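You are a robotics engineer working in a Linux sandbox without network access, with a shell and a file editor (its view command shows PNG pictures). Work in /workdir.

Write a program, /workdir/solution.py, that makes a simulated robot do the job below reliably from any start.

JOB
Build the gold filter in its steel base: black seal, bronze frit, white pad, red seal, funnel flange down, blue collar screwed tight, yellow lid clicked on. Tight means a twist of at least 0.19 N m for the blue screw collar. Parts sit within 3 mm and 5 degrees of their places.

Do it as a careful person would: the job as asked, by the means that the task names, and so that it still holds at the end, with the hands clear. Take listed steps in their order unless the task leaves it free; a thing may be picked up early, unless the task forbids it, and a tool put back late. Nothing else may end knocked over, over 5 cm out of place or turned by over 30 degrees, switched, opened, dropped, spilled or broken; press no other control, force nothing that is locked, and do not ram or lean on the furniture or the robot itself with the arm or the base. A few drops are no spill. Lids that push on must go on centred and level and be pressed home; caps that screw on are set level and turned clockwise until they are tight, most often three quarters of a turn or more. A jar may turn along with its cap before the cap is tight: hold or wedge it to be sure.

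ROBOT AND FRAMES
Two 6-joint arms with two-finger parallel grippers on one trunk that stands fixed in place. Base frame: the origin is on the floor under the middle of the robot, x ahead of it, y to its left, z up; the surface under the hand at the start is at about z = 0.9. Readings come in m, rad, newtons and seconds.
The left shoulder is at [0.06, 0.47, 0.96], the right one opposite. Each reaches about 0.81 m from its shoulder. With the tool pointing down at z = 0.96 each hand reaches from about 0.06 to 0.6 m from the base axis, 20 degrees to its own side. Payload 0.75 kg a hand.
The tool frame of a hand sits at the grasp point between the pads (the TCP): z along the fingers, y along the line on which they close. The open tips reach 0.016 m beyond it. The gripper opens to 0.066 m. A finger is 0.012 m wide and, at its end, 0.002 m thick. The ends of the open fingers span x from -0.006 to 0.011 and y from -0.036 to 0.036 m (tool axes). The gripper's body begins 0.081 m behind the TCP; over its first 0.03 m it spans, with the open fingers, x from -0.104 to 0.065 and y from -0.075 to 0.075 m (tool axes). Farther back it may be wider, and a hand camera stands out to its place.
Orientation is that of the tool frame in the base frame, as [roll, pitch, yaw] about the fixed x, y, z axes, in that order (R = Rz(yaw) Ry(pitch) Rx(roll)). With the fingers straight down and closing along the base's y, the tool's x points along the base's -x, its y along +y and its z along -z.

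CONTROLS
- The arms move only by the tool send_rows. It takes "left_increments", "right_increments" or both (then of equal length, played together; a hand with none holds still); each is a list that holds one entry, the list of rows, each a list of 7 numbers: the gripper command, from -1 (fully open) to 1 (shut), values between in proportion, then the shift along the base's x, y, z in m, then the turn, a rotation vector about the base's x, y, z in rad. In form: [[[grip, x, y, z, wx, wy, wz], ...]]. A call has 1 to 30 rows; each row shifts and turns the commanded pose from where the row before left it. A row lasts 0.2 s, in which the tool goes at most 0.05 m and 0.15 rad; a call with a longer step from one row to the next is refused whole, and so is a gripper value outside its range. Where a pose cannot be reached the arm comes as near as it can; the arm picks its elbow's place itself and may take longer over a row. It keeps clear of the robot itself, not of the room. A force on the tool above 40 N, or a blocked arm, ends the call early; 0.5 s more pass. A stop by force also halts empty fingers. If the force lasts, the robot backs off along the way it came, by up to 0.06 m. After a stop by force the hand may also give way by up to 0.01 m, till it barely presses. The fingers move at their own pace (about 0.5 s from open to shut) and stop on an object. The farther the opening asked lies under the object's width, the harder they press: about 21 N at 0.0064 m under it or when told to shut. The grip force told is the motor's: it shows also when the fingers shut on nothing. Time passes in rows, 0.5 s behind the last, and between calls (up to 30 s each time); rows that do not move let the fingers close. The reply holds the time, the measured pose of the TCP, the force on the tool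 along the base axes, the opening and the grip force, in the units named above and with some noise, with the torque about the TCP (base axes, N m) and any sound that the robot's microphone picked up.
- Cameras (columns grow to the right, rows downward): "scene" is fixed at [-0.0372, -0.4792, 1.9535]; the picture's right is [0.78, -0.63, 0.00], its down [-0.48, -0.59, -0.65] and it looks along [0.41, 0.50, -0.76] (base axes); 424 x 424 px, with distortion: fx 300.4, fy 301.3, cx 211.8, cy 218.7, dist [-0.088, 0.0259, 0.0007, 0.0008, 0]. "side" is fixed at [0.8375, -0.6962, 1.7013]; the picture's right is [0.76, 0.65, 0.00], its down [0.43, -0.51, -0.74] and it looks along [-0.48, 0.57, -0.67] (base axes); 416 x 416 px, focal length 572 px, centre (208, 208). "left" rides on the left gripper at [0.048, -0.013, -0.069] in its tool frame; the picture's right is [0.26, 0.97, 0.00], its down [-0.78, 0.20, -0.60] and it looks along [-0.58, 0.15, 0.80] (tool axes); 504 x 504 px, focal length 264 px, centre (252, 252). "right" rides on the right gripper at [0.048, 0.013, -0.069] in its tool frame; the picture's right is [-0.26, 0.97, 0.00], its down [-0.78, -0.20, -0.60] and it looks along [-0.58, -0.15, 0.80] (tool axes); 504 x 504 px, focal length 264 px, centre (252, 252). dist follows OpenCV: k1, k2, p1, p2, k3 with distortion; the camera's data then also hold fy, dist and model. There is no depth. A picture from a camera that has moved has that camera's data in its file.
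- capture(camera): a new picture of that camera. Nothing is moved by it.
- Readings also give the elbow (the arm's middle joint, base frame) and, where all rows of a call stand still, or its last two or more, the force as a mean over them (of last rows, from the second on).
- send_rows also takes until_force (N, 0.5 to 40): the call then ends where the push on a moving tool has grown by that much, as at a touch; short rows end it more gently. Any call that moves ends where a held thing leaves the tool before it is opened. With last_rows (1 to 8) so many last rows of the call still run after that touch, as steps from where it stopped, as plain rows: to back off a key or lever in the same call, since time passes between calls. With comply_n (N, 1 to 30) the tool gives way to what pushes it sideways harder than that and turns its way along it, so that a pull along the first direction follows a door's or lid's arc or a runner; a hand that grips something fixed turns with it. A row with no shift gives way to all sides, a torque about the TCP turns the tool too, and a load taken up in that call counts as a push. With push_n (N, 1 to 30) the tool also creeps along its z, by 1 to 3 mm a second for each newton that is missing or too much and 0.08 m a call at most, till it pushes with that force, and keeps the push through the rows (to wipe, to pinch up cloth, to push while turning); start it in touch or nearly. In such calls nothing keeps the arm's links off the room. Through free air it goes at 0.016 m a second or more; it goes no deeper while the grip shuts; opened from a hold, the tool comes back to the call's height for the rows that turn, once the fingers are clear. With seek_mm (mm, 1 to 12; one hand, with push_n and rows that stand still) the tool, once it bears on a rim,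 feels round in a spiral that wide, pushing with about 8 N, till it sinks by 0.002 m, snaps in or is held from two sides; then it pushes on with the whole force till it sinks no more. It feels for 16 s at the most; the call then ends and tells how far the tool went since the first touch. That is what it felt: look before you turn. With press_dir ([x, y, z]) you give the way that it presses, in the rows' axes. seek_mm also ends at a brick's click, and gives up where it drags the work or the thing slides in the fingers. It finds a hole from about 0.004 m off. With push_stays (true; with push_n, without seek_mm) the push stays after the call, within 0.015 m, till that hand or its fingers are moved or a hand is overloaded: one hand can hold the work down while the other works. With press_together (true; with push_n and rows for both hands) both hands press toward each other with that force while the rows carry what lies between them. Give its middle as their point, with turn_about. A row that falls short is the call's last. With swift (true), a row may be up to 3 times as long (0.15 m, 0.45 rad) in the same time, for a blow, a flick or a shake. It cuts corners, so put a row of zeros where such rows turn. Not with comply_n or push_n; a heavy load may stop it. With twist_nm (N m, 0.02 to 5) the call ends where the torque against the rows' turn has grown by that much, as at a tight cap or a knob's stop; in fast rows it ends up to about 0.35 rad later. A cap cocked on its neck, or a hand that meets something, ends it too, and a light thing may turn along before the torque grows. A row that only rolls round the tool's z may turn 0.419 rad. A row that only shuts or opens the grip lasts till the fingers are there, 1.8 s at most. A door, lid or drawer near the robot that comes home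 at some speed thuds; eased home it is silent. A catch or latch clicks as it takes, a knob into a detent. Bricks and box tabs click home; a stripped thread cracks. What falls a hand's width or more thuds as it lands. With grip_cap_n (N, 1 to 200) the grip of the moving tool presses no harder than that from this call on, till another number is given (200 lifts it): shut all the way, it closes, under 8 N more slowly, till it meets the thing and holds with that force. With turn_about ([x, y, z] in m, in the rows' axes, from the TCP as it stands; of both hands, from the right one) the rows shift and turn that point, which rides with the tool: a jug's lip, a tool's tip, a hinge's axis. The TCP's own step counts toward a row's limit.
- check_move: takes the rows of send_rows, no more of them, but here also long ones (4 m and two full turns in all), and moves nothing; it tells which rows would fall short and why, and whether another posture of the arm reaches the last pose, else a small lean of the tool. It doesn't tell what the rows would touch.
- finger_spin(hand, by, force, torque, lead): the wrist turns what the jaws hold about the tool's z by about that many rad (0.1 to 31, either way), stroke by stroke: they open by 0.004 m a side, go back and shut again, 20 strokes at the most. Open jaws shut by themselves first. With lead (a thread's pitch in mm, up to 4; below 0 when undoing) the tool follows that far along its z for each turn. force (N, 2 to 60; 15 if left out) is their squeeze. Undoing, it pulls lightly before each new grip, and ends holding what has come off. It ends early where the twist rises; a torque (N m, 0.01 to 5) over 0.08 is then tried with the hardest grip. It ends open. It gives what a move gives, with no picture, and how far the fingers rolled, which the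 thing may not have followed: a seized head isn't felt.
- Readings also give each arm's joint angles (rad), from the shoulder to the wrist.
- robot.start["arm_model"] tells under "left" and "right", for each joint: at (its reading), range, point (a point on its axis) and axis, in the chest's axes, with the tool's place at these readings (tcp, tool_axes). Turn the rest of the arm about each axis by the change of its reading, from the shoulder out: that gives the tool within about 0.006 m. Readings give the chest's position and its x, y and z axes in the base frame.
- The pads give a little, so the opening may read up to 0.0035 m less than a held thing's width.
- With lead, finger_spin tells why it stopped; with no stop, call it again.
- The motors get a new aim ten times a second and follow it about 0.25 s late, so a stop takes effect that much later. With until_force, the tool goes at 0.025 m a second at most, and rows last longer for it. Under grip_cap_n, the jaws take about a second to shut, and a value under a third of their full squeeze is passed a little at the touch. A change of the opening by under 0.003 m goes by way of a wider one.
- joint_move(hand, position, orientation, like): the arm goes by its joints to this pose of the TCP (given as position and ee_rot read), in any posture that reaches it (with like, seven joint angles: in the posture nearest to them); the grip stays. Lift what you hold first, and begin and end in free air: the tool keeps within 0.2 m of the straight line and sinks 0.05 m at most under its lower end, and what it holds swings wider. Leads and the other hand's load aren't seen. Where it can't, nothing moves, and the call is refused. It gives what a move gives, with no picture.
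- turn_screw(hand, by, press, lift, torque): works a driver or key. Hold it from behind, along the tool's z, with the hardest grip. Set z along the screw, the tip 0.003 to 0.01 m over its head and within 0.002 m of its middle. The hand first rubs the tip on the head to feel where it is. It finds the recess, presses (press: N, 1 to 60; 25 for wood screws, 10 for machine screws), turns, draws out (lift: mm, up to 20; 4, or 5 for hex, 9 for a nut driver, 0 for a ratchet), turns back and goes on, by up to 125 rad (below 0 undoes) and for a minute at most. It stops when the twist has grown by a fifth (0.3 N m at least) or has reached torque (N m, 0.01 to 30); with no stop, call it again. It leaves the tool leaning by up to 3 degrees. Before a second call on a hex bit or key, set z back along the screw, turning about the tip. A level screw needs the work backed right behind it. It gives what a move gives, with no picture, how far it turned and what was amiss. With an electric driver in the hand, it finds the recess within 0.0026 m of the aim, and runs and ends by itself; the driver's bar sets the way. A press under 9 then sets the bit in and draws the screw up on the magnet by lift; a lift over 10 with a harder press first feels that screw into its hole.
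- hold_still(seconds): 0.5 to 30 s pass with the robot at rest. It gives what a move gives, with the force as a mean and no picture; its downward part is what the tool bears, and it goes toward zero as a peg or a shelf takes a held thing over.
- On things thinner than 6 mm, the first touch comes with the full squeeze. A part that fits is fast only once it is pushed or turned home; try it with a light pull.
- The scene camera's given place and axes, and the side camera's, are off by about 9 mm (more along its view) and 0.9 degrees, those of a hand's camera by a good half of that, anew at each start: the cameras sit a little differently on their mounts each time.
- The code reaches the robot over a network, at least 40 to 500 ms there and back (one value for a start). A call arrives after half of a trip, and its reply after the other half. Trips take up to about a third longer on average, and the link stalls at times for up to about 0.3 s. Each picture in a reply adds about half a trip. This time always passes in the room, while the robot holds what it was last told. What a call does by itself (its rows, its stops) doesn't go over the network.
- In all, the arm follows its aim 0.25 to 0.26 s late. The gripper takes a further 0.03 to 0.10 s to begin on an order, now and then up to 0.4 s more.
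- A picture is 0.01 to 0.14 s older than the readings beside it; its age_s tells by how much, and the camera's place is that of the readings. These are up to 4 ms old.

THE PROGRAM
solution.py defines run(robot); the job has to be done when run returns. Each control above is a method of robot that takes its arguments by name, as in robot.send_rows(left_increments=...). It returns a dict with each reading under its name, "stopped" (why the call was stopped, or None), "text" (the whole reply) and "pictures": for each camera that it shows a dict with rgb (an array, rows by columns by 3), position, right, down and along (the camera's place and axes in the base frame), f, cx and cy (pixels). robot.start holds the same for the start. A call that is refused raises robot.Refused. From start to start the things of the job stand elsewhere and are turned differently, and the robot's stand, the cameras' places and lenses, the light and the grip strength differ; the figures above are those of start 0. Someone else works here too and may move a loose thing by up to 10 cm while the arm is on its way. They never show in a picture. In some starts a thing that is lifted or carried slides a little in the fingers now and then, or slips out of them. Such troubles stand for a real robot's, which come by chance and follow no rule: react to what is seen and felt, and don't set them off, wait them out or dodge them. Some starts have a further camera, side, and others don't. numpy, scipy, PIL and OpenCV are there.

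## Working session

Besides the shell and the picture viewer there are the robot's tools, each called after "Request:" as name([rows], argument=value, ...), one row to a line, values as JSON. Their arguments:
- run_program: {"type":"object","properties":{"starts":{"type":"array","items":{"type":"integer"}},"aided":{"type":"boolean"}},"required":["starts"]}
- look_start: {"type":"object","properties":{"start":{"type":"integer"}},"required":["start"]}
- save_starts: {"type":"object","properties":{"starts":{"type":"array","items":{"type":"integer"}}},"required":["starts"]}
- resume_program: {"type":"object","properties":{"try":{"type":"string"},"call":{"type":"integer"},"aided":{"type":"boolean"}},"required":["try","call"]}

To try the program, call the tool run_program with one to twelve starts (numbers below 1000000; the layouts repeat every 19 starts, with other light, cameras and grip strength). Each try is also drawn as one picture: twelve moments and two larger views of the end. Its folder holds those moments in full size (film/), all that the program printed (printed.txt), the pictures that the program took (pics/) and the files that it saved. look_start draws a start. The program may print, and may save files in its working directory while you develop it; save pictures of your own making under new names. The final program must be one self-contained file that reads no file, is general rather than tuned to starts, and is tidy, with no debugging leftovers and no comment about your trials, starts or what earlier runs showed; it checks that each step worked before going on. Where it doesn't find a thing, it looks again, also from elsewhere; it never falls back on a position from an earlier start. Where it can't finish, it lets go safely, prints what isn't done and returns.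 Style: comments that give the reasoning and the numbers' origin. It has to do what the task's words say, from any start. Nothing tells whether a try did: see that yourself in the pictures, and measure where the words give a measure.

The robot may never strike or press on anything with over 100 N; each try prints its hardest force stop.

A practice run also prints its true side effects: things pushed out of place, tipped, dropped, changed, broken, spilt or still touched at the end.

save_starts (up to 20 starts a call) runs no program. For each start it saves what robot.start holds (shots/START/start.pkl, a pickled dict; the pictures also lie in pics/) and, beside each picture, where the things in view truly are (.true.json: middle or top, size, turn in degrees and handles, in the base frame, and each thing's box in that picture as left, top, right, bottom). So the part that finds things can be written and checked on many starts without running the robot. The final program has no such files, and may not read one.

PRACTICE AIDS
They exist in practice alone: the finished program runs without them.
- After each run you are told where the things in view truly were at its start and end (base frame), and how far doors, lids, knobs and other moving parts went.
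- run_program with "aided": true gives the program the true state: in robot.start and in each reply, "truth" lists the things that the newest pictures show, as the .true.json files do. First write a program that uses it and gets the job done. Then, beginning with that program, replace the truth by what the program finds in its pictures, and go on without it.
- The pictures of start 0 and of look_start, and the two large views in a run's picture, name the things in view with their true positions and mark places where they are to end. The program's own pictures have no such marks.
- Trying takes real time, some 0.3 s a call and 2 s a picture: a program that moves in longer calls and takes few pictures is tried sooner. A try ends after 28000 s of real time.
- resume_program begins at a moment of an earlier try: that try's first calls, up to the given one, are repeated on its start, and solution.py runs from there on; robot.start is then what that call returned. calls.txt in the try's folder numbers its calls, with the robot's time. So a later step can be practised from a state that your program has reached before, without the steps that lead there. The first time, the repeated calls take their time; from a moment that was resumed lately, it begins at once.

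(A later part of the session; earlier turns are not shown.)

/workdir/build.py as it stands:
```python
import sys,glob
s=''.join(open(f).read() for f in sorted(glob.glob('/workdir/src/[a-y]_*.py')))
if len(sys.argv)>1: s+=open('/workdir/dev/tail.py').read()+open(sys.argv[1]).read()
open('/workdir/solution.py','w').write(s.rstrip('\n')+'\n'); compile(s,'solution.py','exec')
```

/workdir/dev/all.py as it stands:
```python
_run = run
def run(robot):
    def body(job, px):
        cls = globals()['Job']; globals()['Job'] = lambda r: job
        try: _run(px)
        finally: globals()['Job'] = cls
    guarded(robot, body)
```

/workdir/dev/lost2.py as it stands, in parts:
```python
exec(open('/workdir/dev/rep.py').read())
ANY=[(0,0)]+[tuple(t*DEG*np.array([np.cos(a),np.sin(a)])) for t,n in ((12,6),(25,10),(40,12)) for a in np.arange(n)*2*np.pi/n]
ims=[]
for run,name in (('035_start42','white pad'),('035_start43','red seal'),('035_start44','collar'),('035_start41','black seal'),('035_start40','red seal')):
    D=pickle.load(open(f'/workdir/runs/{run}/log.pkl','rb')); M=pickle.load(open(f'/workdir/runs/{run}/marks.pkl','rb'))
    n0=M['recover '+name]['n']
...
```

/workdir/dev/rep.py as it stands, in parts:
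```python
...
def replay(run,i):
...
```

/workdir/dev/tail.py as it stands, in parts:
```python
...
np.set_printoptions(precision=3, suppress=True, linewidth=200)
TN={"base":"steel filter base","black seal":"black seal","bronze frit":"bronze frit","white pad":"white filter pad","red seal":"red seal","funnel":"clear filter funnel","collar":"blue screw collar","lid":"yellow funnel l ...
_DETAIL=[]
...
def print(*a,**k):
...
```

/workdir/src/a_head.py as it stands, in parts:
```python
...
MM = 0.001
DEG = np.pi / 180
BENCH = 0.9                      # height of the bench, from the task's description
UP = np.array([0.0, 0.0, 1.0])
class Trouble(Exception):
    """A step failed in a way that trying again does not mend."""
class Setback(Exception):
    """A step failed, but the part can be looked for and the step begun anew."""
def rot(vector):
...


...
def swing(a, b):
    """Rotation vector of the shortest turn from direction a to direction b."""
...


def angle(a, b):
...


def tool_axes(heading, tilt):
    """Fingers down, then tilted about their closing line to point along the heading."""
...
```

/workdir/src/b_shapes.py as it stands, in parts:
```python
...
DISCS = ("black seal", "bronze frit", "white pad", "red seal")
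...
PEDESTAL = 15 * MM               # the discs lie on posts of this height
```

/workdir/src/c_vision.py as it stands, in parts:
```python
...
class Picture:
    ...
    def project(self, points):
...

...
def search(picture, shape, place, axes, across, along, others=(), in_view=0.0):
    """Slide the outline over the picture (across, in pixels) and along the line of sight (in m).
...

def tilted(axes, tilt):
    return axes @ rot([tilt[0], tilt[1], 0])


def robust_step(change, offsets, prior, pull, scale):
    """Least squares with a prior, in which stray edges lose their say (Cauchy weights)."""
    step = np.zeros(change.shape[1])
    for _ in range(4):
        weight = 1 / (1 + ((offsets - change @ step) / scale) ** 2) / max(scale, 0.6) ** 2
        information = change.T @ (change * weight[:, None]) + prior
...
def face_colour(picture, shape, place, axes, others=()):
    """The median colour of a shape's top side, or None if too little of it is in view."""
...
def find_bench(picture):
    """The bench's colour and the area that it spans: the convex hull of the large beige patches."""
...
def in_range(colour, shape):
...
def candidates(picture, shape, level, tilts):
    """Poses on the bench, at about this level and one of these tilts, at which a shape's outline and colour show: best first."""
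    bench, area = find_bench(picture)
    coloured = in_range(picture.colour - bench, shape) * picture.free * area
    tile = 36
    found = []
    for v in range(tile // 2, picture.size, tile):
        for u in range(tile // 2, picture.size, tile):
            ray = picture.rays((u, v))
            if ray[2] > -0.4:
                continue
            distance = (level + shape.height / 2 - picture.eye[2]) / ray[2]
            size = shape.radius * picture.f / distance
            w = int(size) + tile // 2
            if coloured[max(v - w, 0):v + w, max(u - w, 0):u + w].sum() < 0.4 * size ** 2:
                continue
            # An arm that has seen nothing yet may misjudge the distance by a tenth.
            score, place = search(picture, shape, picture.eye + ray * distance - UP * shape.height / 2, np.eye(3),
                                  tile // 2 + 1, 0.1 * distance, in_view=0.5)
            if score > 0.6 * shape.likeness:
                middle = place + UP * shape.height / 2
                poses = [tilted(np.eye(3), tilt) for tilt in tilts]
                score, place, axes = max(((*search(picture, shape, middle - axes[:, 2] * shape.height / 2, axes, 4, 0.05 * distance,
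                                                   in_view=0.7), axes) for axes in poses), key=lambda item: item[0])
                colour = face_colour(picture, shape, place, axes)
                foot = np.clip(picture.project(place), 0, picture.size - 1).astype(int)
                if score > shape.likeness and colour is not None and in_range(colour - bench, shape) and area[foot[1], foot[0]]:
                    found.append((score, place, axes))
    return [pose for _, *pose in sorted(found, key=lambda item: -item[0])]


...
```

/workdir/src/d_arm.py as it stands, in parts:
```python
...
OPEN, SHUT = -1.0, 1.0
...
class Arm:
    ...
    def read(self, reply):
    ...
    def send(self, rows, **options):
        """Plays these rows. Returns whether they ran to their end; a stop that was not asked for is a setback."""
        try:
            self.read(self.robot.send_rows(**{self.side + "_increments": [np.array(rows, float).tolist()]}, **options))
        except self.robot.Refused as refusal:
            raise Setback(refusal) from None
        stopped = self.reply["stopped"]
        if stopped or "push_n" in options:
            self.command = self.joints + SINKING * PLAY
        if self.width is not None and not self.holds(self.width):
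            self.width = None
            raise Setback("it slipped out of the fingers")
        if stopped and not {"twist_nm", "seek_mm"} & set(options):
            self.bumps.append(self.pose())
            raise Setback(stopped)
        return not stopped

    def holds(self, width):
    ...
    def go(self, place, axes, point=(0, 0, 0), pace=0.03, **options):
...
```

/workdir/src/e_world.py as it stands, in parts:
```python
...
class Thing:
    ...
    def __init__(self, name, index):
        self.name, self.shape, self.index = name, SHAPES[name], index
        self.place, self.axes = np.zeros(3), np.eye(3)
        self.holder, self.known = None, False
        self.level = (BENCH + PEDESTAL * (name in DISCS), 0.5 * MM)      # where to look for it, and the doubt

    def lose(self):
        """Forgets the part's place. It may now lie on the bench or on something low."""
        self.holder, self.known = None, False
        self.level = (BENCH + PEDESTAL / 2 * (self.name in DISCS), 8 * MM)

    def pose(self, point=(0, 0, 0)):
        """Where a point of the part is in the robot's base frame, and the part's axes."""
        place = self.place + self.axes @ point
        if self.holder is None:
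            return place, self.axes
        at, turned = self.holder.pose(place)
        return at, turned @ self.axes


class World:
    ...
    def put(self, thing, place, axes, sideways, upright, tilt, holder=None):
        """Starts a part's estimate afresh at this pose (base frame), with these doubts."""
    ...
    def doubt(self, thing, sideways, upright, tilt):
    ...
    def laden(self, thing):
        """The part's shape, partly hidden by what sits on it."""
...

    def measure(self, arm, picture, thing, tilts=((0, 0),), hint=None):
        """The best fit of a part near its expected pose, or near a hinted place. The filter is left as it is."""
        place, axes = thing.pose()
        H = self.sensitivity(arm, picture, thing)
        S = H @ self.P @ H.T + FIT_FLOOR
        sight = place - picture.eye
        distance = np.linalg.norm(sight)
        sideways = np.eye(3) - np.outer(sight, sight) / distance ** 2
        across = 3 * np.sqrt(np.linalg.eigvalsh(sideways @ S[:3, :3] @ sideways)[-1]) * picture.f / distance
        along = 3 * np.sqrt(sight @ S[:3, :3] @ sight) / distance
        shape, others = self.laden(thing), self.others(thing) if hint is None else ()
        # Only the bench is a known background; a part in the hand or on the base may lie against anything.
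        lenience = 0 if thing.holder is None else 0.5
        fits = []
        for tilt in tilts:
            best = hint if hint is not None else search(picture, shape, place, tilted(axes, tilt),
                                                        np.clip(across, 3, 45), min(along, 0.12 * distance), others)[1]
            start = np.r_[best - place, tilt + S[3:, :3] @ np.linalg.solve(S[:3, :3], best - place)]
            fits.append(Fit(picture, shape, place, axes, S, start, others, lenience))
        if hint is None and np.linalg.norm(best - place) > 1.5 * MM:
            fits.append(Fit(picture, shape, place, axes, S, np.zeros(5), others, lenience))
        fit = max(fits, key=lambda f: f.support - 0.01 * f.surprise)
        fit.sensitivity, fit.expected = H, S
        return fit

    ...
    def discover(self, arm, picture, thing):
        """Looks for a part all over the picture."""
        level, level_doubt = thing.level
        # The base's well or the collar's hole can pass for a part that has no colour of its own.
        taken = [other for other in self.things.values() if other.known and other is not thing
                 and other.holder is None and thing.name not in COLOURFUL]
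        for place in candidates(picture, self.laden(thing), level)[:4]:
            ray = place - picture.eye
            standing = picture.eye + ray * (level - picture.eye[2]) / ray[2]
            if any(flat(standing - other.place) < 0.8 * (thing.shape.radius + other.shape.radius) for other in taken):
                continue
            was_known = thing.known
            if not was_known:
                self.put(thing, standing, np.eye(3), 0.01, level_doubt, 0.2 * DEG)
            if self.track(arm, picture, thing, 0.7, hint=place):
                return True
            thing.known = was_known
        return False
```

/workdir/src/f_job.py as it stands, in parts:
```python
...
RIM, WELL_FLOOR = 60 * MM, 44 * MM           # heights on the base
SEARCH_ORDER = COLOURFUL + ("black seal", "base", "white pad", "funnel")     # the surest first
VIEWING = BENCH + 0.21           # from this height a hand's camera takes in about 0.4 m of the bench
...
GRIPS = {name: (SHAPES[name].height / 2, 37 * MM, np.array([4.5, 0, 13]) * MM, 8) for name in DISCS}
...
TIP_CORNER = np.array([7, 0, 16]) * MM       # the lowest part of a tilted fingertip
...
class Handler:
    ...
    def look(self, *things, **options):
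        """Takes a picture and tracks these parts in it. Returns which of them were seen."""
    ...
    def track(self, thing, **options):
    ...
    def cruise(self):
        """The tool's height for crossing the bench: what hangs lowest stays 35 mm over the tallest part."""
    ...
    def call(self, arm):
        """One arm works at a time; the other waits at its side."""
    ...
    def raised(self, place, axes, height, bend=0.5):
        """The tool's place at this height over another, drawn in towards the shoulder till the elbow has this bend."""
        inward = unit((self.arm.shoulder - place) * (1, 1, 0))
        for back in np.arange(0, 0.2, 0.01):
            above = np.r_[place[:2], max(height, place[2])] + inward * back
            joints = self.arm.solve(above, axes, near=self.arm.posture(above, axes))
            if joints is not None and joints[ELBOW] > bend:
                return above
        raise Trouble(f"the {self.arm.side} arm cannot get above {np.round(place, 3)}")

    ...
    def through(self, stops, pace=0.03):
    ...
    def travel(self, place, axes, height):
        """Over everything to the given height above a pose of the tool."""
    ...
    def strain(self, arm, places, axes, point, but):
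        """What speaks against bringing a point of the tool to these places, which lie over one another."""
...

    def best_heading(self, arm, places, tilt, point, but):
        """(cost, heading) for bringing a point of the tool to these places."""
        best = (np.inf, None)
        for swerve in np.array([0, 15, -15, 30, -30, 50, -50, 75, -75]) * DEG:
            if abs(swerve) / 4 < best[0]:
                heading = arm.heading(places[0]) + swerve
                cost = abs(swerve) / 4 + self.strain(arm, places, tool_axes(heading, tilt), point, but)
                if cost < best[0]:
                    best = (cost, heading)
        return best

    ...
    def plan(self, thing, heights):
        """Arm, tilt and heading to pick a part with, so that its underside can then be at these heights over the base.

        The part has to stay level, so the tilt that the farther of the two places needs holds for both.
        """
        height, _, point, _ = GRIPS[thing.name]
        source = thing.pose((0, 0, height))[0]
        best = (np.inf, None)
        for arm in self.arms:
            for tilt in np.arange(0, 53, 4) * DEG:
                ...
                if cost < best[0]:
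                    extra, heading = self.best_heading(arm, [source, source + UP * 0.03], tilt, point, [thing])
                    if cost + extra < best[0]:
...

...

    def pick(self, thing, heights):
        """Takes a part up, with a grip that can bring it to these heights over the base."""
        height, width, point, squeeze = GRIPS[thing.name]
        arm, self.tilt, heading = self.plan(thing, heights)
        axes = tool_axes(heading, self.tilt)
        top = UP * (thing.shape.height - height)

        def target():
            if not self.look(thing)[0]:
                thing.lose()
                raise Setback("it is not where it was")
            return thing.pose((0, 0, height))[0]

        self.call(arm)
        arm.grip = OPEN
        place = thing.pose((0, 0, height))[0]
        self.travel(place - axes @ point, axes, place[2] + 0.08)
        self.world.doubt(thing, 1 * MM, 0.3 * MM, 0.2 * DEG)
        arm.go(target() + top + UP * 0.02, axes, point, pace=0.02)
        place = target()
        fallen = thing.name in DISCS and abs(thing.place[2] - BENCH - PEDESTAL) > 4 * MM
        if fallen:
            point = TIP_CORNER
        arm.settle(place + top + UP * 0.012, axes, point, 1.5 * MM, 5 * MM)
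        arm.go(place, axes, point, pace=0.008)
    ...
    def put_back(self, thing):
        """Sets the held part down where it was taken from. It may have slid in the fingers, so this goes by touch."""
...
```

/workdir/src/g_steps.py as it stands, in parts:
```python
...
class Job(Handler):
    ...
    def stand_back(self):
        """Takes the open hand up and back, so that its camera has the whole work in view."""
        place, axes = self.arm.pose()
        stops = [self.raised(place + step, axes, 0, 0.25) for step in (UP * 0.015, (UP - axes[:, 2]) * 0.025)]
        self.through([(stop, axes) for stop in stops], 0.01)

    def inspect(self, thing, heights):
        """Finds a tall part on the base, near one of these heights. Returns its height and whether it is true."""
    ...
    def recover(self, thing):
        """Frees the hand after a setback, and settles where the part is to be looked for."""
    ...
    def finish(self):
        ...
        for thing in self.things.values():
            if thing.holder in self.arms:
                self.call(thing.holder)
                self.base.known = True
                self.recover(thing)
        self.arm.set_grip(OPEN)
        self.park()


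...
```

View /workdir/view/a.png

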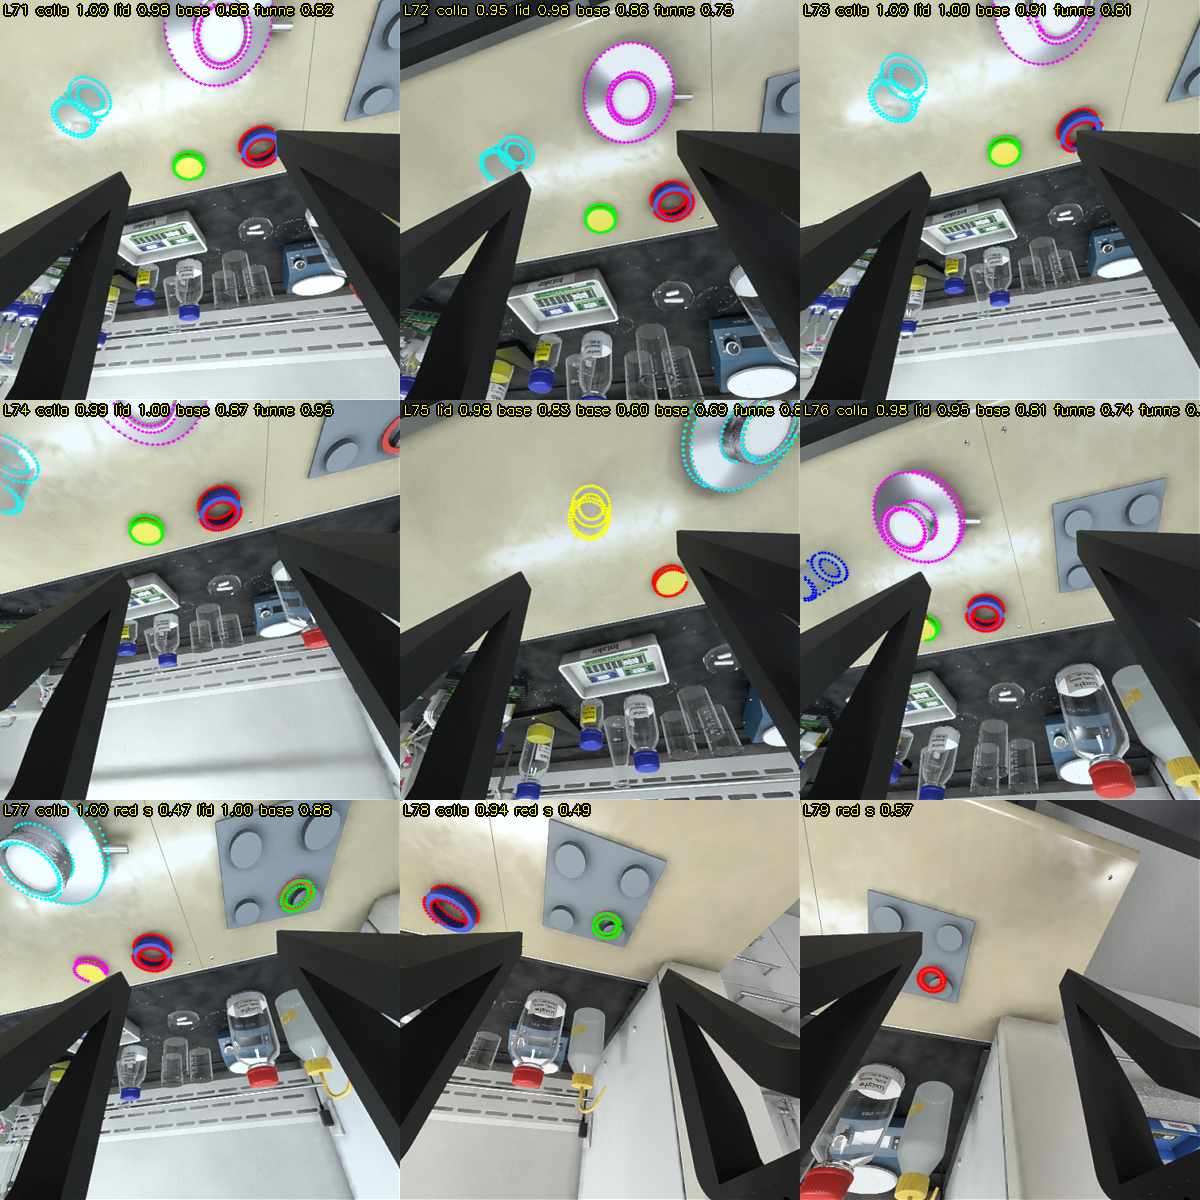

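```bash
cd /workdir && python - <<'EOF'
import re
def sub(f,a,b,n=1):
    s=open(f).read(); assert s.count(a)>=1,(f,a); assert n==0 or s.count(a)==n,(f,a,s.count(a)); open(f,'w').write(s.replace(a,b))
V='src/c_vision.py'; W='src/e_world.py'; J='src/f_job.py'; G='src/g_steps.py'; A='src/d_arm.py'
sub(V,'''def tilted(axes, tilt):
    return axes @ rot([tilt[0], tilt[1], 0])
''','''def tilted(axes, tilt):
    return axes @ rot([tilt[0], tilt[1], 0])


# Tilts from which to start a fit, which finds its own way over some 8 degrees.
LEVEL = [(0, 0)]
ANY_TILT = LEVEL + [rot(UP * turn)[:2, 0] * tilt * DEG for tilt, count in ((12, 6), (25, 10), (40, 12))
                    for turn in np.linspace(0, 2 * np.pi, count, endpoint=False)]
''')
sub(V,'''    """Poses on the bench, at about this level and one of these tilts, at which a shape's outline and colour show: best first."""
    bench, area = find_bench(picture)
''','''    """(place, tilt) on the bench, at about this level, at which a shape's outline and colour show: best first."""
    bench, area = find_bench(picture)
    likeness = shape.likeness * (1 if tilts is LEVEL else 0.75)      # what leans on something is partly hidden by it
''')
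sub(V,'''            if score > 0.6 * shape.likeness:
                middle = place + UP * shape.height / 2
                poses = [tilted(np.eye(3), tilt) for tilt in tilts]
                score, place, axes = max(((*search(picture, shape, middle - axes[:, 2] * shape.height / 2, axes, 4, 0.05 * distance,
                                                   in_view=0.7), axes) for axes in poses), key=lambda item: item[0])
                colour = face_colour(picture, shape, place, axes)
                foot = np.clip(picture.project(place), 0, picture.size - 1).astype(int)
                if score > shape.likeness and colour is not None and in_range(colour - bench, shape) and area[foot[1], foot[0]]:
                    found.append((score, place, axes))
''','''            if score < 0.6 * likeness:
                continue
            middle, poses = place + UP * shape.height / 2, []
            for tilt in tilts:
                axes = tilted(np.eye(3), tilt)
                start = middle - axes[:, 2] * shape.height / 2
                poses.append((*search(picture, shape, start, axes, 4, 0.05 * distance, in_view=0.7), tilt, axes))
            score, place, tilt, axes = max(poses, key=lambda pose: pose[0])
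            colour = face_colour(picture, shape, place, axes)
            foot = np.clip(picture.project(place), 0, picture.size - 1).astype(int)
            if score > likeness and colour is not None and in_range(colour - bench, shape) and area[foot[1], foot[0]]:
                found.append((score, place, tilt))
''')
sub(W,'''        self.level = (BENCH + PEDESTAL * (name in DISCS), 0.5 * MM)      # where to look for it, and the doubt

    def lose(self):
        """Forgets the part's place. It may now lie on the bench or on something low."""
        self.holder, self.known = None, False
        self.level = (BENCH + PEDESTAL / 2 * (self.name in DISCS), 8 * MM)
''','''        self.level = (BENCH + PEDESTAL * (name in DISCS), 0.5 * MM)      # where to look for it, and the doubt
        self.may_lean = False

    def lose(self):
        """Forgets the part's place. It may now lie on the bench or on something low, and a flat one may lean."""
        self.holder, self.known = None, False
        self.level = (BENCH + PEDESTAL / 2 * (self.name in DISCS), 8 * MM)
        self.may_lean = self.shape.height < self.shape.radius
''')
sub(W,"def measure(self, arm, picture, thing, tilts=((0, 0),), hint=None):","def measure(self, arm, picture, thing, tilts=LEVEL, hint=None):")
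sub(W,'''        for place in candidates(picture, self.laden(thing), level)[:4]:''','''        tilts, tilt_doubt = (ANY_TILT, 20 * DEG) if thing.may_lean and not thing.known else (LEVEL, 0.2 * DEG)
        for place, tilt in candidates(picture, self.laden(thing), level, tilts)[:4]:''')
sub(W,'''0.01, level_doubt, 0.2 * DEG)
            if self.track(arm, picture, thing, 0.7, hint=place):''','''0.01, level_doubt, tilt_doubt)
            if self.track(arm, picture, thing, 0.7, tilts=[tilt], hint=place):''')
sub(J,'''        raise Trouble(f"the {self.arm.side} arm cannot get above''','''        raise Setback(f"the {self.arm.side} arm cannot get above''')
sub(J,'''    def best_heading(self, arm, places, tilt, point, but):
        """(cost, heading) for bringing a point of the tool to these places."""
        best = (np.inf, None)
        for swerve in np.array([0, 15, -15, 30, -30, 50, -50, 75, -75]) * DEG:
            if abs(swerve) / 4 < best[0]:
                heading = arm.heading(places[0]) + swerve
                cost = abs(swerve) / 4 + self.strain(arm, places, tool_axes(heading, tilt), point, but)
''','''    def best_heading(self, arm, places, tilt, point, but, lie=np.eye(3)):
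        """(cost, heading) for bringing a point of the tool to these places, with the hand leaning as the part does."""
        best = (np.inf, None)
        for swerve in np.array([0, 15, -15, 30, -30, 50, -50, 75, -75]) * DEG:
            if abs(swerve) / 4 < best[0]:
                heading = arm.heading(places[0]) + swerve
                axes = lie @ tool_axes(heading, tilt)
                # Across a slope, the lower finger would meet the bench.
                cost = abs(swerve) / 4 + 3 * abs(axes[2, 1]) + self.strain(arm, places, axes, point, but)
''')
sub(J,'''[source, source + UP * 0.03], tilt, point, [thing])''','''[source, source + UP * 0.03], tilt, point, [thing], thing.lie())''')
sub(W,'''    def pose(self, point=(0, 0, 0)):
        """Where a point of the part is''','''    def lie(self):
        """The turn from standing upright to how the part lies."""
        return rot(swing(UP, self.pose()[1][:, 2]))

    def pose(self, point=(0, 0, 0)):
        """Where a point of the part is''')
sub(J,'''    def pick(self, thing, heights):
        """Takes a part up, with a grip that can bring it to these heights over the base."""
        height, width, point, squeeze = GRIPS[thing.name]
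        arm, self.tilt, heading = self.plan(thing, heights)
        axes = tool_axes(heading, self.tilt)
        top = UP * (thing.shape.height - height)

        def target():
            if not self.look(thing)[0]:
                thing.lose()
                raise Setback("it is not where it was")
            return thing.pose((0, 0, height))[0]

        self.call(arm)
        arm.grip = OPEN
        place = thing.pose((0, 0, height))[0]
        self.travel(place - axes @ point, axes, place[2] + 0.08)
        self.world.doubt(thing, 1 * MM, 0.3 * MM, 0.2 * DEG)
        arm.go(target() + top + UP * 0.02, axes, point, pace=0.02)
        place = target()
        fallen = thing.name in DISCS and abs(thing.place[2] - BENCH - PEDESTAL) > 4 * MM
        if fallen:
            point = TIP_CORNER
''','''    def approach(self, thing, heights):
        """Brings an open hand over a part, ready for the grip. Returns its heading and its axes."""
        height, _, point, _ = GRIPS[thing.name]
        arm, self.tilt, heading = self.plan(thing, heights)
        axes = thing.lie() @ tool_axes(heading, self.tilt)
        self.call(arm)
        arm.grip = OPEN
        place = thing.pose((0, 0, height))[0]
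        self.travel(place - axes @ point, axes, place[2] + 0.08)
        return heading, axes

    def pick(self, thing, heights):
        """Takes a part up, with a grip that can bring it to these heights over the base."""
        height, width, point, squeeze = GRIPS[thing.name]

        def target(tilts=LEVEL):
            if not self.look(thing, tilts=tilts)[0]:
                thing.lose()
                raise Setback("it is not where it was")
            return thing.pose((0, 0, height))[0]

        if thing.may_lean:
            # From afar, a leaning disc looks the same as one that leans the other way: look from close by.
            self.world.put(thing, thing.place, np.eye(3), 5 * MM, 5 * MM, 20 * DEG)
            self.approach(thing, heights)
            target(ANY_TILT)
        heading, axes = self.approach(thing, heights)
        arm, lean = self.arm, angle(thing.axes[:, 2], UP)
        top = UP * (thing.shape.height - height + thing.shape.radius * np.sin(lean))
        self.world.doubt(thing, 1 * MM, 0.3 * MM, 0.2 * DEG)
        arm.go(target() + top + UP * 0.02, axes, point, pace=0.02)
        place = target()
        fallen = thing.name in DISCS and abs(thing.place[2] - BENCH - PEDESTAL) > 4 * MM and lean < 15 * DEG
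        if fallen:
            point = TIP_CORNER
''')
sub(A,'''        if self.width is not None and not self.holds(self.width):''','''        if self.width is not None and (not self.holds(self.width) or "left the tool" in str(stopped)):''')
sub(G,'''        place, axes = self.arm.pose()
        stops = [self.raised(place + step, axes, 0, 0.25) for step in (UP * 0.015, (UP - axes[:, 2]) * 0.025)]
        self.through([(stop, axes) for stop in stops], 0.01)
''','''        place, axes = self.arm.pose()
        if place[2] < self.cruise() + 0.01:
            stops = [self.raised(place + step, axes, 0, 0.25) for step in (UP * 0.015, (UP - axes[:, 2]) * 0.025)]
            self.through([(stop, axes) for stop in stops], 0.01)
''')
sub(G,'''            if thing.holder in self.arms:
                self.call(thing.holder)
                self.base.known = True
                self.recover(thing)
''','''            if thing.holder in self.arms and thing.holder.width is not None:
                self.call(thing.holder)
                self.put_back(thing)
''')
EOF
cat > dev/lost.py <<'EOF'
exec(open('/workdir/dev/rep.py').read())
for run,name in (('035_start40','white pad'),('035_start40','red seal'),('035_start42','white pad'),('035_start43','red seal'),('035_start44','bronze frit'),('035_start44','collar'),('035_start41','black seal'),('035_start39','red seal'),('035_start43','white pad'),('035_start41','collar'),('035_start41','lid')):
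    D=pickle.load(open(f'/workdir/runs/{run}/log.pkl','rb')); M=pickle.load(open(f'/workdir/runs/{run}/marks.pkl','rb'))
    n0=M['recover '+name]['n']
    I=[i for i,l in enumerate(D['looks']) if l['n']>n0 and not l['state']['things'][name]['known']][:9]
    for i in I:
        job,arm,p,l=replay(run,i); th=job.things[name]; t=time.time(); th.lose()
        ok=job.world.discover(arm,p,th); tt=l['truth'].get(TN[name])
        print(run,name,i,'%.1fs'%(time.time()-t),ok and (th.pose((0,0,th.shape.height/2))[0].round(3).tolist(),round(angle(th.axes[:,2],UP)/DEG)),tt and (tt['centre'],tt['tilt']))
        if ok: break
EOF
python dev/lost.py
```

```text
035_start40 white pad 55 0.4s ([0.36, 0.002, 0.906], 9) ([0.363, 0.003, 0.905], 11)
035_start40 red seal 81 0.1s ([0.384, 0.001, 0.91], 29) ([0.389, 0.003, 0.91], 152)
035_start42 white pad 50 0.4s False None
035_start42 white pad 51 0.2s False None
035_start42 white pad 52 0.3s False None
035_start42 white pad 53 0.3s False None
035_start42 white pad 54 0.3s ([0.433, 0.234, 0.911], 19) ([0.427, 0.225, 0.913], 21)
035_start43 red seal 71 0.0s False ([0.428, 0.039, 0.914], 24)
035_start43 red seal 72 0.0s False ([0.428, 0.039, 0.914], 24)
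035_start43 red seal 73 0.0s False ([0.428, 0.039, 0.914], 24)
035_start43 red seal 74 0.0s False ([0.428, 0.039, 0.914], 24)
035_start43 red seal 75 0.0s False ([0.428, 0.039, 0.914], 24)
035_start43 red seal 76 0.0s False ([0.428, 0.039, 0.914], 24)
035_start43 red seal 77 0.1s ([0.435, 0.041, 0.912], 24) ([0.428, 0.039, 0.914], 24)
035_start44 bronze frit 30 0.1s ([0.504, 0.107, 0.904], 12) ([0.498, 0.111, 0.905], 9)
035_start44 collar 108 0.1s False ([0.448, -0.021, 0.926], 42)
035_start44 collar 109 0.1s ([0.453, -0.027, 0.919], 41) ([0.448, -0.021, 0.926], 42)
035_start41 black seal 11 0.3s False ([0.355, 0.031, 0.919], 90)
035_start41 black seal 12 0.1s False ([0.355, 0.031, 0.919], 90)
035_start41 black seal 13 0.2s False ([0.355, 0.031, 0.919], 90)
035_start41 black seal 14 0.2s False ([0.355, 0.031, 0.919], 90)
035_start41 black seal 15 0.2s False ([0.355, 0.031, 0.919], 90)
035_start41 black seal 16 0.1s False ([0.355, 0.031, 0.919], 90)
035_start41 black seal 17 0.2s False ([0.355, 0.031, 0.919], 90)
035_start41 black seal 18 0.1s False ([0.355, 0.031, 0.919], 90)
035_start41 black seal 19 0.3s False ([0.355, 0.031, 0.919], 90)
035_start39 red seal 62 0.1s ([0.316, 0.119, 0.905], 11) ([0.318, 0.121, 0.904], 172)
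035_start43 white pad 53 0.2s ([0.373, -0.128, 0.903], 2) ([0.368, -0.13, 0.901], 0)
035_start41 collar 106 0.3s ([0.374, -0.19, 0.909], 1) ([0.377, -0.187, 0.91], 0)
035_start41 lid 156 0.1s ([0.421, -0.102, 0.905], 1) ([0.422, -0.1, 0.906], 0)
```

```bash
cd /workdir && sed -i 's/if place\[2\] < self.cruise() + 0.01:/if place[2] < self.cruise() + 0.03:/' src/g_steps.py && python build.py dev/all.py
```

```text
(no output)
```

Request:
run_program(starts=[47,48,49,50,51,52,53,54], aided=true)

```text
start 47: the program ran to its end; ended at 658 s after 425 calls; force stops 0; side effects: none; picture: runs/036_start47/film.png
truly, at the start (base frame, m): steel filter base middle [0.477, 0.005, 0.93], turned 67.0 degrees; black seal middle [0.339, 0.201, 0.916], turned -117.0 degrees; bronze frit middle [0.404, 0.169, 0.917], turned -117.0 degrees; white filter pad middle [0.372, 0.266, 0.916], turned -117.0 degrees; red seal middle [0.436, 0.233, 0.916], turned -117.0 degrees; clear filter funnel middle [0.347, 0.076, 0.93], turned -80.0 degrees; blue screw collar middle [0.505, -0.125, 0.91], turned 103.0 degrees; yellow funnel lid middle [0.373, -0.154, 0.906], turned -64.0 degrees; disc rest middle [0.388, 0.217, 0.907], turned -117.0 degrees; hood light switch middle [0.509, 0.35, 1.3], turned to 14.0 degrees (shut -14.0, open 14.0)
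truly, at the end (base frame, m): steel filter base middle [0.476, 0.002, 0.93], turned 63.0 degrees; white filter pad middle [0.485, -0.002, 0.952], turned -136.0 degrees; red seal middle [0.486, -0.002, 0.955], turned -138.0 degrees; clear filter funnel middle [0.485, -0.002, 0.986], turned -82.0 degrees; blue screw collar middle [0.485, -0.003, 0.96], turned 110.0 degrees; yellow funnel lid middle [0.485, -0.002, 1.014], turned -57.0 degrees; hood light switch middle [0.509, 0.35, 1.3], turned to 14.0 degrees (shut -14.0, open 14.0); disc rest middle [0.388, 0.217, 0.907], turned -117.0 degrees
truly, parts that move: hood light switch turns from -14 (shut) to 14 (open) degrees: 14 at the start, 14 to 14 on the way, 14 at the end; left waste cupboard door turns from 0 (shut) to 108 (open) degrees: 0 at the start, 0 to 0 on the way, 0 at the end
SLID black seal call 25 [ 0.4 -0.2 -3.4] 4
bronze frit: it slipped out of the fingers; trying again
bronze frit: the base is not where it was; trying again
SLID white pad call 125 [-2.1  0.4  1.7] 2
SLID red seal call 150 [ 0.4 -0.3 -3.3] 4
collar: turned by 722 degrees, twist 0.53 N m
cpu 27

start 48: the program ran to its end; ended at 599 s after 341 calls; force stops 0; side effects: none; picture: runs/036_start48/film.png
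truly, at the start (base frame, m): steel filter base middle [0.341, -0.081, 0.93], turned -80.0 degrees; black seal middle [0.365, 0.062, 0.916], turned -97.0 degrees; bronze frit middle [0.436, 0.053, 0.917], turned -97.0 degrees; white filter pad middle [0.374, 0.134, 0.916], turned -97.0 degrees; red seal middle [0.446, 0.124, 0.916], turned -97.0 degrees; clear filter funnel middle [0.281, -0.21, 0.93], turned -19.0 degrees; blue screw collar middle [0.312, -0.305, 0.91], turned 135.0 degrees; yellow funnel lid middle [0.41, -0.193, 0.906], turned -63.0 degrees; disc rest middle [0.405, 0.093, 0.907], turned -97.0 degrees; hood light switch middle [0.459, 0.25, 1.3], turned to 14.0 degrees (shut -14.0, open 14.0); waste bottle cap middle [0.665, 0.015, 1.064], turned -90.0 degrees; memory module middle [0.612, -0.345, 0.905], turned -85.0 degrees; waste bottle middle [0.665, 0.015, 0.986], turned -90.0 degrees; short stir bar middle [0.674, -0.135, 0.908], turned -82.0 degrees; glass dish middle [0.685, -0.135, 0.907], turned -90.0 degrees; wash bottle middle [0.676, 0.124, 1.005], turned -30.0 degrees
truly, at the end (base frame, m): steel filter base middle [0.339, -0.083, 0.93], turned -84.0 degrees; black seal middle [0.328, -0.084, 0.945], turned -106.0 degrees; bronze frit middle [0.329, -0.084, 0.949], turned -117.0 degrees; white filter pad middle [0.329, -0.085, 0.952], turned -116.0 degrees; red seal middle [0.329, -0.085, 0.955], turned -173.0 degrees; clear filter funnel middle [0.329, -0.084, 0.986], turned -8.0 degrees; blue screw collar middle [0.329, -0.084, 0.96], turned 139.0 degrees; yellow funnel lid middle [0.329, -0.084, 1.014], turned -45.0 degrees; hood light switch middle [0.459, 0.25, 1.3], turned to 14.0 degrees (shut -14.0, open 14.0);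 disc rest middle [0.405, 0.093, 0.907], turned -97.0 degrees; memory module middle [0.612, -0.345, 0.905], turned -85.0 degrees
truly, parts that move: hood light switch turns from -14 (shut) to 14 (open) degrees: 14 at the start, 14 to 14 on the way, 14 at the end; left waste cupboard door turns from 0 (shut) to 108 (open) degrees: 0 at the start, 0 to 0 on the way, 0 at the end
funnel: it is not where it was; trying again
collar: turned by 733 degrees, twist 0.55 N m
cpu 20

start 49: the program ran to its end; ended at 781 s after 464 calls; force stops 0; side effects: none; picture: runs/036_start49/film.png
truly, at the start (base frame, m): steel filter base middle [0.427, -0.023, 0.93], turned -87.0 degrees; black seal middle [0.404, 0.131, 0.916], turned -100.0 degrees; bronze frit middle [0.475, 0.118, 0.917], turned -100.0 degrees; white filter pad middle [0.417, 0.201, 0.916], turned -100.0 degrees; red seal middle [0.488, 0.189, 0.916], turned -100.0 degrees; clear filter funnel middle [0.407, -0.136, 0.93], turned -14.0 degrees; blue screw collar middle [0.517, -0.169, 0.91], turned -89.0 degrees; yellow funnel lid middle [0.417, -0.33, 0.906], turned 110.0 degrees; disc rest middle [0.446, 0.16, 0.907], turned -100.0 degrees
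truly, at the end (base frame, m): steel filter base middle [0.435, -0.022, 0.93], turned -89.0 degrees; white filter pad middle [0.425, -0.022, 0.952], turned -118.0 degrees; red seal middle [0.425, -0.022, 0.955], turned -123.0 degrees; clear filter funnel middle [0.424, -0.022, 0.986], turned -9.0 degrees; blue screw collar middle [0.424, -0.022, 0.96], turned -87.0 degrees; yellow funnel lid middle [0.424, -0.022, 1.014], turned 170.0 degrees; disc rest middle [0.446, 0.16, 0.907], turned -100.0 degrees
truly, parts that move: left waste cupboard door turns from 0 (shut) to 108 (open) degrees: 0 at the start, 0 to 0 on the way, 0 at the end; right waste cupboard door turns from 0 (shut) to 108 (open) degrees: 0 at the start, 0 to 0 on the way, 0 at the end
collar: the right arm does not reach [ 0.424 -0.021  0.975]; trying again
collar: turned by 743 degrees, twist 0.59 N m
lid: the hand is up against something; trying again
cpu 25

start 50: the program ran to its end; ended at 524 s after 355 calls; force stops 0; side effects: none; picture: runs/036_start50/film.png
truly, at the start (base frame, m): steel filter base middle [0.346, -0.078, 0.93], turned -89.0 degrees; black seal middle [0.286, 0.114, 0.916], turned -121.0 degrees; bronze frit middle [0.347, 0.077, 0.917], turned -121.0 degrees; white filter pad middle [0.324, 0.176, 0.916], turned -121.0 degrees; red seal middle [0.385, 0.138, 0.916], turned -121.0 degrees; clear filter funnel middle [0.467, 0.078, 0.93], turned 81.0 degrees; blue screw collar middle [0.423, -0.202, 0.91], turned 124.0 degrees; yellow funnel lid middle [0.478, -0.109, 0.906], turned -3.0 degrees; disc rest middle [0.336, 0.126, 0.907], turned -121.0 degrees; hood light switch middle [0.459, 0.3, 1.3], turned to 14.0 degrees (shut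 -14.0, open 14.0); waste bottle cap middle [0.665, 0.065, 1.064], turned -90.0 degrees; waste bottle middle [0.665, 0.065, 0.986], turned -90.0 degrees; memory module middle [0.612, -0.295, 0.905], turned -85.0 degrees
truly, at the end (base frame, m): steel filter base middle [0.346, -0.079, 0.93], turned -90.0 degrees; black seal middle [0.334, -0.079, 0.945], turned -98.0 degrees; bronze frit middle [0.335, -0.079, 0.949], turned -131.0 degrees; white filter pad middle [0.334, -0.079, 0.952], turned -137.0 degrees; red seal middle [0.335, -0.078, 0.955], turned -139.0 degrees; clear filter funnel middle [0.335, -0.079, 0.986], turned 61.0 degrees; blue screw collar middle [0.335, -0.079, 0.96], turned 142.0 degrees; yellow funnel lid middle [0.335, -0.079, 1.014], turned 10.0 degrees; hood light switch middle [0.459, 0.3, 1.3], turned to 14.0 degrees (shut -14.0, open 14.0); disc rest middle [0.335, 0.126, 0.907], turned -121.0 degrees; memory module middle [0.612, -0.295, 0.905], turned -85.0 degrees
truly, parts that move: hood light switch turns from -14 (shut) to 14 (open) degrees: 14 at the start, 14 to 14 on the way, 14 at the end; left waste cupboard door turns from 0 (shut) to 108 (open) degrees: 0 at the start, 0 to 0 on the way, 0 at the end
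collar: turned by 719 degrees, twist 0.52 N m
lid: it is not where it was; trying again
cpu 21

start 51: the program ran to its end; ended at 550 s after 402 calls; force stops 0; side effects: none; picture: runs/036_start51/film.png
truly, at the start (base frame, m): steel filter base middle [0.451, -0.103, 0.93], turned 156.0 degrees; black seal middle [0.281, 0.071, 0.916], turned -105.0 degrees; bronze frit middle [0.35, 0.052, 0.917], turned -105.0 degrees; white filter pad middle [0.3, 0.141, 0.916], turned -105.0 degrees; red seal middle [0.369, 0.122, 0.916], turned -105.0 degrees; clear filter funnel middle [0.298, -0.07, 0.93], turned 96.0 degrees; blue screw collar middle [0.407, -0.326, 0.91], turned 178.0 degrees; yellow funnel lid middle [0.472, 0.029, 0.906], turned -74.0 degrees; disc rest middle [0.325, 0.097, 0.907], turned -105.0 degrees; hood light switch middle [0.459, 0.25, 1.3], turned to 14.0 degrees (shut -14.0, open 14.0); waste bottle cap middle [0.665, 0.015, 1.064], turned -90.0 degrees; waste bottle middle [0.665, 0.015, 0.986], turned -90.0 degrees; wash bottle middle [0.676, 0.124, 1.005], turned -30.0 degrees
truly, at the end (base frame, m): steel filter base middle [0.444, -0.109, 0.93], turned 138.0 degrees; black seal middle [0.451, -0.101, 0.945], turned -148.0 degrees; bronze frit middle [0.451, -0.101, 0.949], turned -140.0 degrees; white filter pad middle [0.452, -0.101, 0.952], turned -145.0 degrees; red seal middle [0.451, -0.101, 0.955], turned -137.0 degrees; clear filter funnel middle [0.451, -0.101, 0.986], turned 64.0 degrees; blue screw collar middle [0.451, -0.101, 0.96], turned -177.0 degrees; yellow funnel lid middle [0.451, -0.101, 1.014], turned -57.0 degrees; hood light switch middle [0.459, 0.25, 1.3], turned to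 14.0 degrees (shut -14.0, open 14.0); disc rest middle [0.325, 0.097, 0.907], turned -105.0 degrees
truly, parts that move: hood light switch turns from -14 (shut) to 14 (open) degrees: 14 at the start, 14 to 14 on the way, 14 at the end; left waste cupboard door turns from 0 (shut) to 108 (open) degrees: 0 at the start, 0 to 0 on the way, 0 at the end
SLID white pad call 106 [ 2.   0.4 -1.8] 2
SLID white pad call 111 [ 2.   0.4 -1.6] 3
collar: turned by 743 degrees, twist 0.59 N m
cpu 20

start 52: the program ran to its end; ended at 566 s after 353 calls; force stops 0; side effects: none; picture: runs/036_start52/film.png
truly, at the start (base frame, m): steel filter base middle [0.377, -0.102, 0.93], turned 14.0 degrees; black seal middle [0.346, 0.041, 0.916], turned -97.0 degrees; bronze frit middle [0.418, 0.032, 0.917], turned -97.0 degrees; white filter pad middle [0.355, 0.112, 0.916], turned -97.0 degrees; red seal middle [0.427, 0.103, 0.916], turned -97.0 degrees; clear filter funnel middle [0.304, -0.321, 0.93], turned -153.0 degrees; blue screw collar middle [0.313, -0.233, 0.91], turned -104.0 degrees; yellow funnel lid middle [0.498, -0.24, 0.906], turned 41.0 degrees; disc rest middle [0.386, 0.072, 0.907], turned -97.0 degrees; hood light switch middle [0.459, 0.25, 1.3], turned to 14.0 degrees (shut -14.0, open 14.0); waste bottle cap middle [0.665, 0.015, 1.064], turned -90.0 degrees; waste bottle middle [0.665, 0.015, 0.986], turned -90.0 degrees; memory module middle [0.612, -0.345, 0.905], turned -85.0 degrees; wash bottle middle [0.676, 0.124, 1.005], turned -30.0 degrees; short stir bar middle [0.674, -0.135, 0.908], turned -82.0 degrees; intake tray middle [0.645, -0.35, 0.916], turned -86.0 degrees
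truly, at the end (base frame, m): steel filter base middle [0.378, -0.102, 0.93], turned 12.0 degrees; black seal middle [0.381, -0.112, 0.945], turned -114.0 degrees; bronze frit middle [0.38, -0.113, 0.949], turned -105.0 degrees; white filter pad middle [0.381, -0.113, 0.952], turned -113.0 degrees; red seal middle [0.38, -0.113, 0.955], turned -108.0 degrees; clear filter funnel middle [0.38, -0.113, 0.986], turned -137.0 degrees; blue screw collar middle [0.38, -0.113, 0.96], turned -85.0 degrees; yellow funnel lid middle [0.38, -0.113, 1.014], turned 60.0 degrees; hood light switch middle [0.459, 0.25, 1.3], turned to 14.0 degrees (shut -14.0, open 14.0); disc rest middle [0.386, 0.072, 0.907], turned -97.0 degrees
truly, parts that move: hood light switch turns from -14 (shut) to 14 (open) degrees: 14 at the start, 14 to 14 on the way, 14 at the end; left waste cupboard door turns from 0 (shut) to 108 (open) degrees: 0 at the start, 0 to 0 on the way, 0 at the end
collar: turned by 722 degrees, twist 0.59 N m
cpu 18

start 53: the program ran to its end; ended at 486 s after 335 calls; force stops 0; side effects: none; picture: runs/036_start53/film.png
truly, at the start (base frame, m): steel filter base middle [0.389, -0.08, 0.93], turned -121.0 degrees; black seal middle [0.341, 0.088, 0.916], turned -84.0 degrees; bronze frit middle [0.413, 0.096, 0.917], turned -84.0 degrees; white filter pad middle [0.333, 0.16, 0.916], turned -84.0 degrees; red seal middle [0.405, 0.168, 0.916], turned -84.0 degrees; clear filter funnel middle [0.378, -0.212, 0.93], turned 13.0 degrees; blue screw collar middle [0.521, -0.216, 0.91], turned 57.0 degrees; yellow funnel lid middle [0.499, 0.057, 0.906], turned -87.0 degrees; disc rest middle [0.373, 0.128, 0.907], turned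 -84.0 degrees; hood light switch middle [0.509, 0.3, 1.3], turned to 14.0 degrees (shut -14.0, open 14.0); waste bottle cap middle [0.715, 0.065, 1.064], turned -90.0 degrees
truly, at the end (base frame, m): steel filter base middle [0.389, -0.082, 0.93], turned -123.0 degrees; black seal middle [0.379, -0.076, 0.945], turned -97.0 degrees; bronze frit middle [0.379, -0.075, 0.949], turned -99.0 degrees; white filter pad middle [0.379, -0.076, 0.952], turned -97.0 degrees; red seal middle [0.38, -0.076, 0.955], turned -106.0 degrees; clear filter funnel middle [0.38, -0.076, 0.986], turned 22.0 degrees; blue screw collar middle [0.38, -0.076, 0.96], turned 80.0 degrees; yellow funnel lid middle [0.38, -0.076, 1.014], turned -104.0 degrees; hood light switch middle [0.509, 0.3, 1.3], turned to 14.0 degrees (shut -14.0, open 14.0); disc rest middle [0.373, 0.128, 0.907], turned -84.0 degrees
truly, parts that move: hood light switch turns from -14 (shut) to 14 (open) degrees: 14 at the start, 14 to 14 on the way, 14 at the end; left waste cupboard door turns from 0 (shut) to 108 (open) degrees: 0 at the start, 0 to 0 on the way, 0 at the end
collar: turned by 718 degrees, twist 0.60 N m
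cpu 19

start 54: the program ran to its end; ended at 431 s after 232 calls; force stops 0; side effects: none; picture: runs/036_start54/film.png
truly, at the start (base frame, m): steel filter base middle [0.469, -0.045, 0.93], turned 96.0 degrees; black seal middle [0.365, 0.063, 0.916], turned -89.0 degrees; bronze frit middle [0.437, 0.064, 0.917], turned -89.0 degrees; white filter pad middle [0.364, 0.135, 0.916], turned -89.0 degrees; red seal middle [0.436, 0.136, 0.916], turned -89.0 degrees; clear filter funnel middle [0.355, -0.034, 0.93], turned -145.0 degrees; blue screw collar middle [0.475, -0.177, 0.91], turned 59.0 degrees; yellow funnel lid middle [0.346, -0.188, 0.906], turned 115.0 degrees; disc rest middle [0.401, 0.1, 0.907], turned -89.0 degrees; waste bottle cap middle [0.715, 0.065, 1.064], turned -90.0 degrees
truly, at the end (base frame, m): steel filter base middle [0.469, -0.045, 0.93], turned 96.0 degrees; black seal middle [0.365, 0.067, 0.916], turned -87.0 degrees; bronze frit middle [0.438, 0.067, 0.917], turned -90.0 degrees; white filter pad middle [0.366, 0.138, 0.916], turned -90.0 degrees; red seal middle [0.438, 0.139, 0.916], turned -90.0 degrees; clear filter funnel middle [0.355, -0.034, 0.93], turned -145.0 degrees; blue screw collar middle [0.475, -0.177, 0.91], turned 59.0 degrees; yellow funnel lid middle [0.346, -0.188, 0.906], turned 115.0 degrees; disc rest middle [0.402, 0.103, 0.907], turned -90.0 degrees
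truly, parts that move: left waste cupboard door turns from 0 (shut) to 108 (open) degrees: 0 at the start, 0 to 0 on the way, 0 at the end
black seal: it is not seen in the fingers; trying again
black seal: it is not seen in the fingers; trying again
black seal: it is not seen in the fingers; trying again
black seal: it is not seen in the fingers; trying again
black seal: it is not seen in the fingers; trying again
black seal: it is not seen in the fingers; trying again
black seal: it is not seen in the fingers; trying again
black seal: it is not seen in the fingers; trying again
Stopped: the black seal could not be put in place. Not done: black seal, bronze frit, white pad, red seal, funnel, collar, lid.
cpu 22
```

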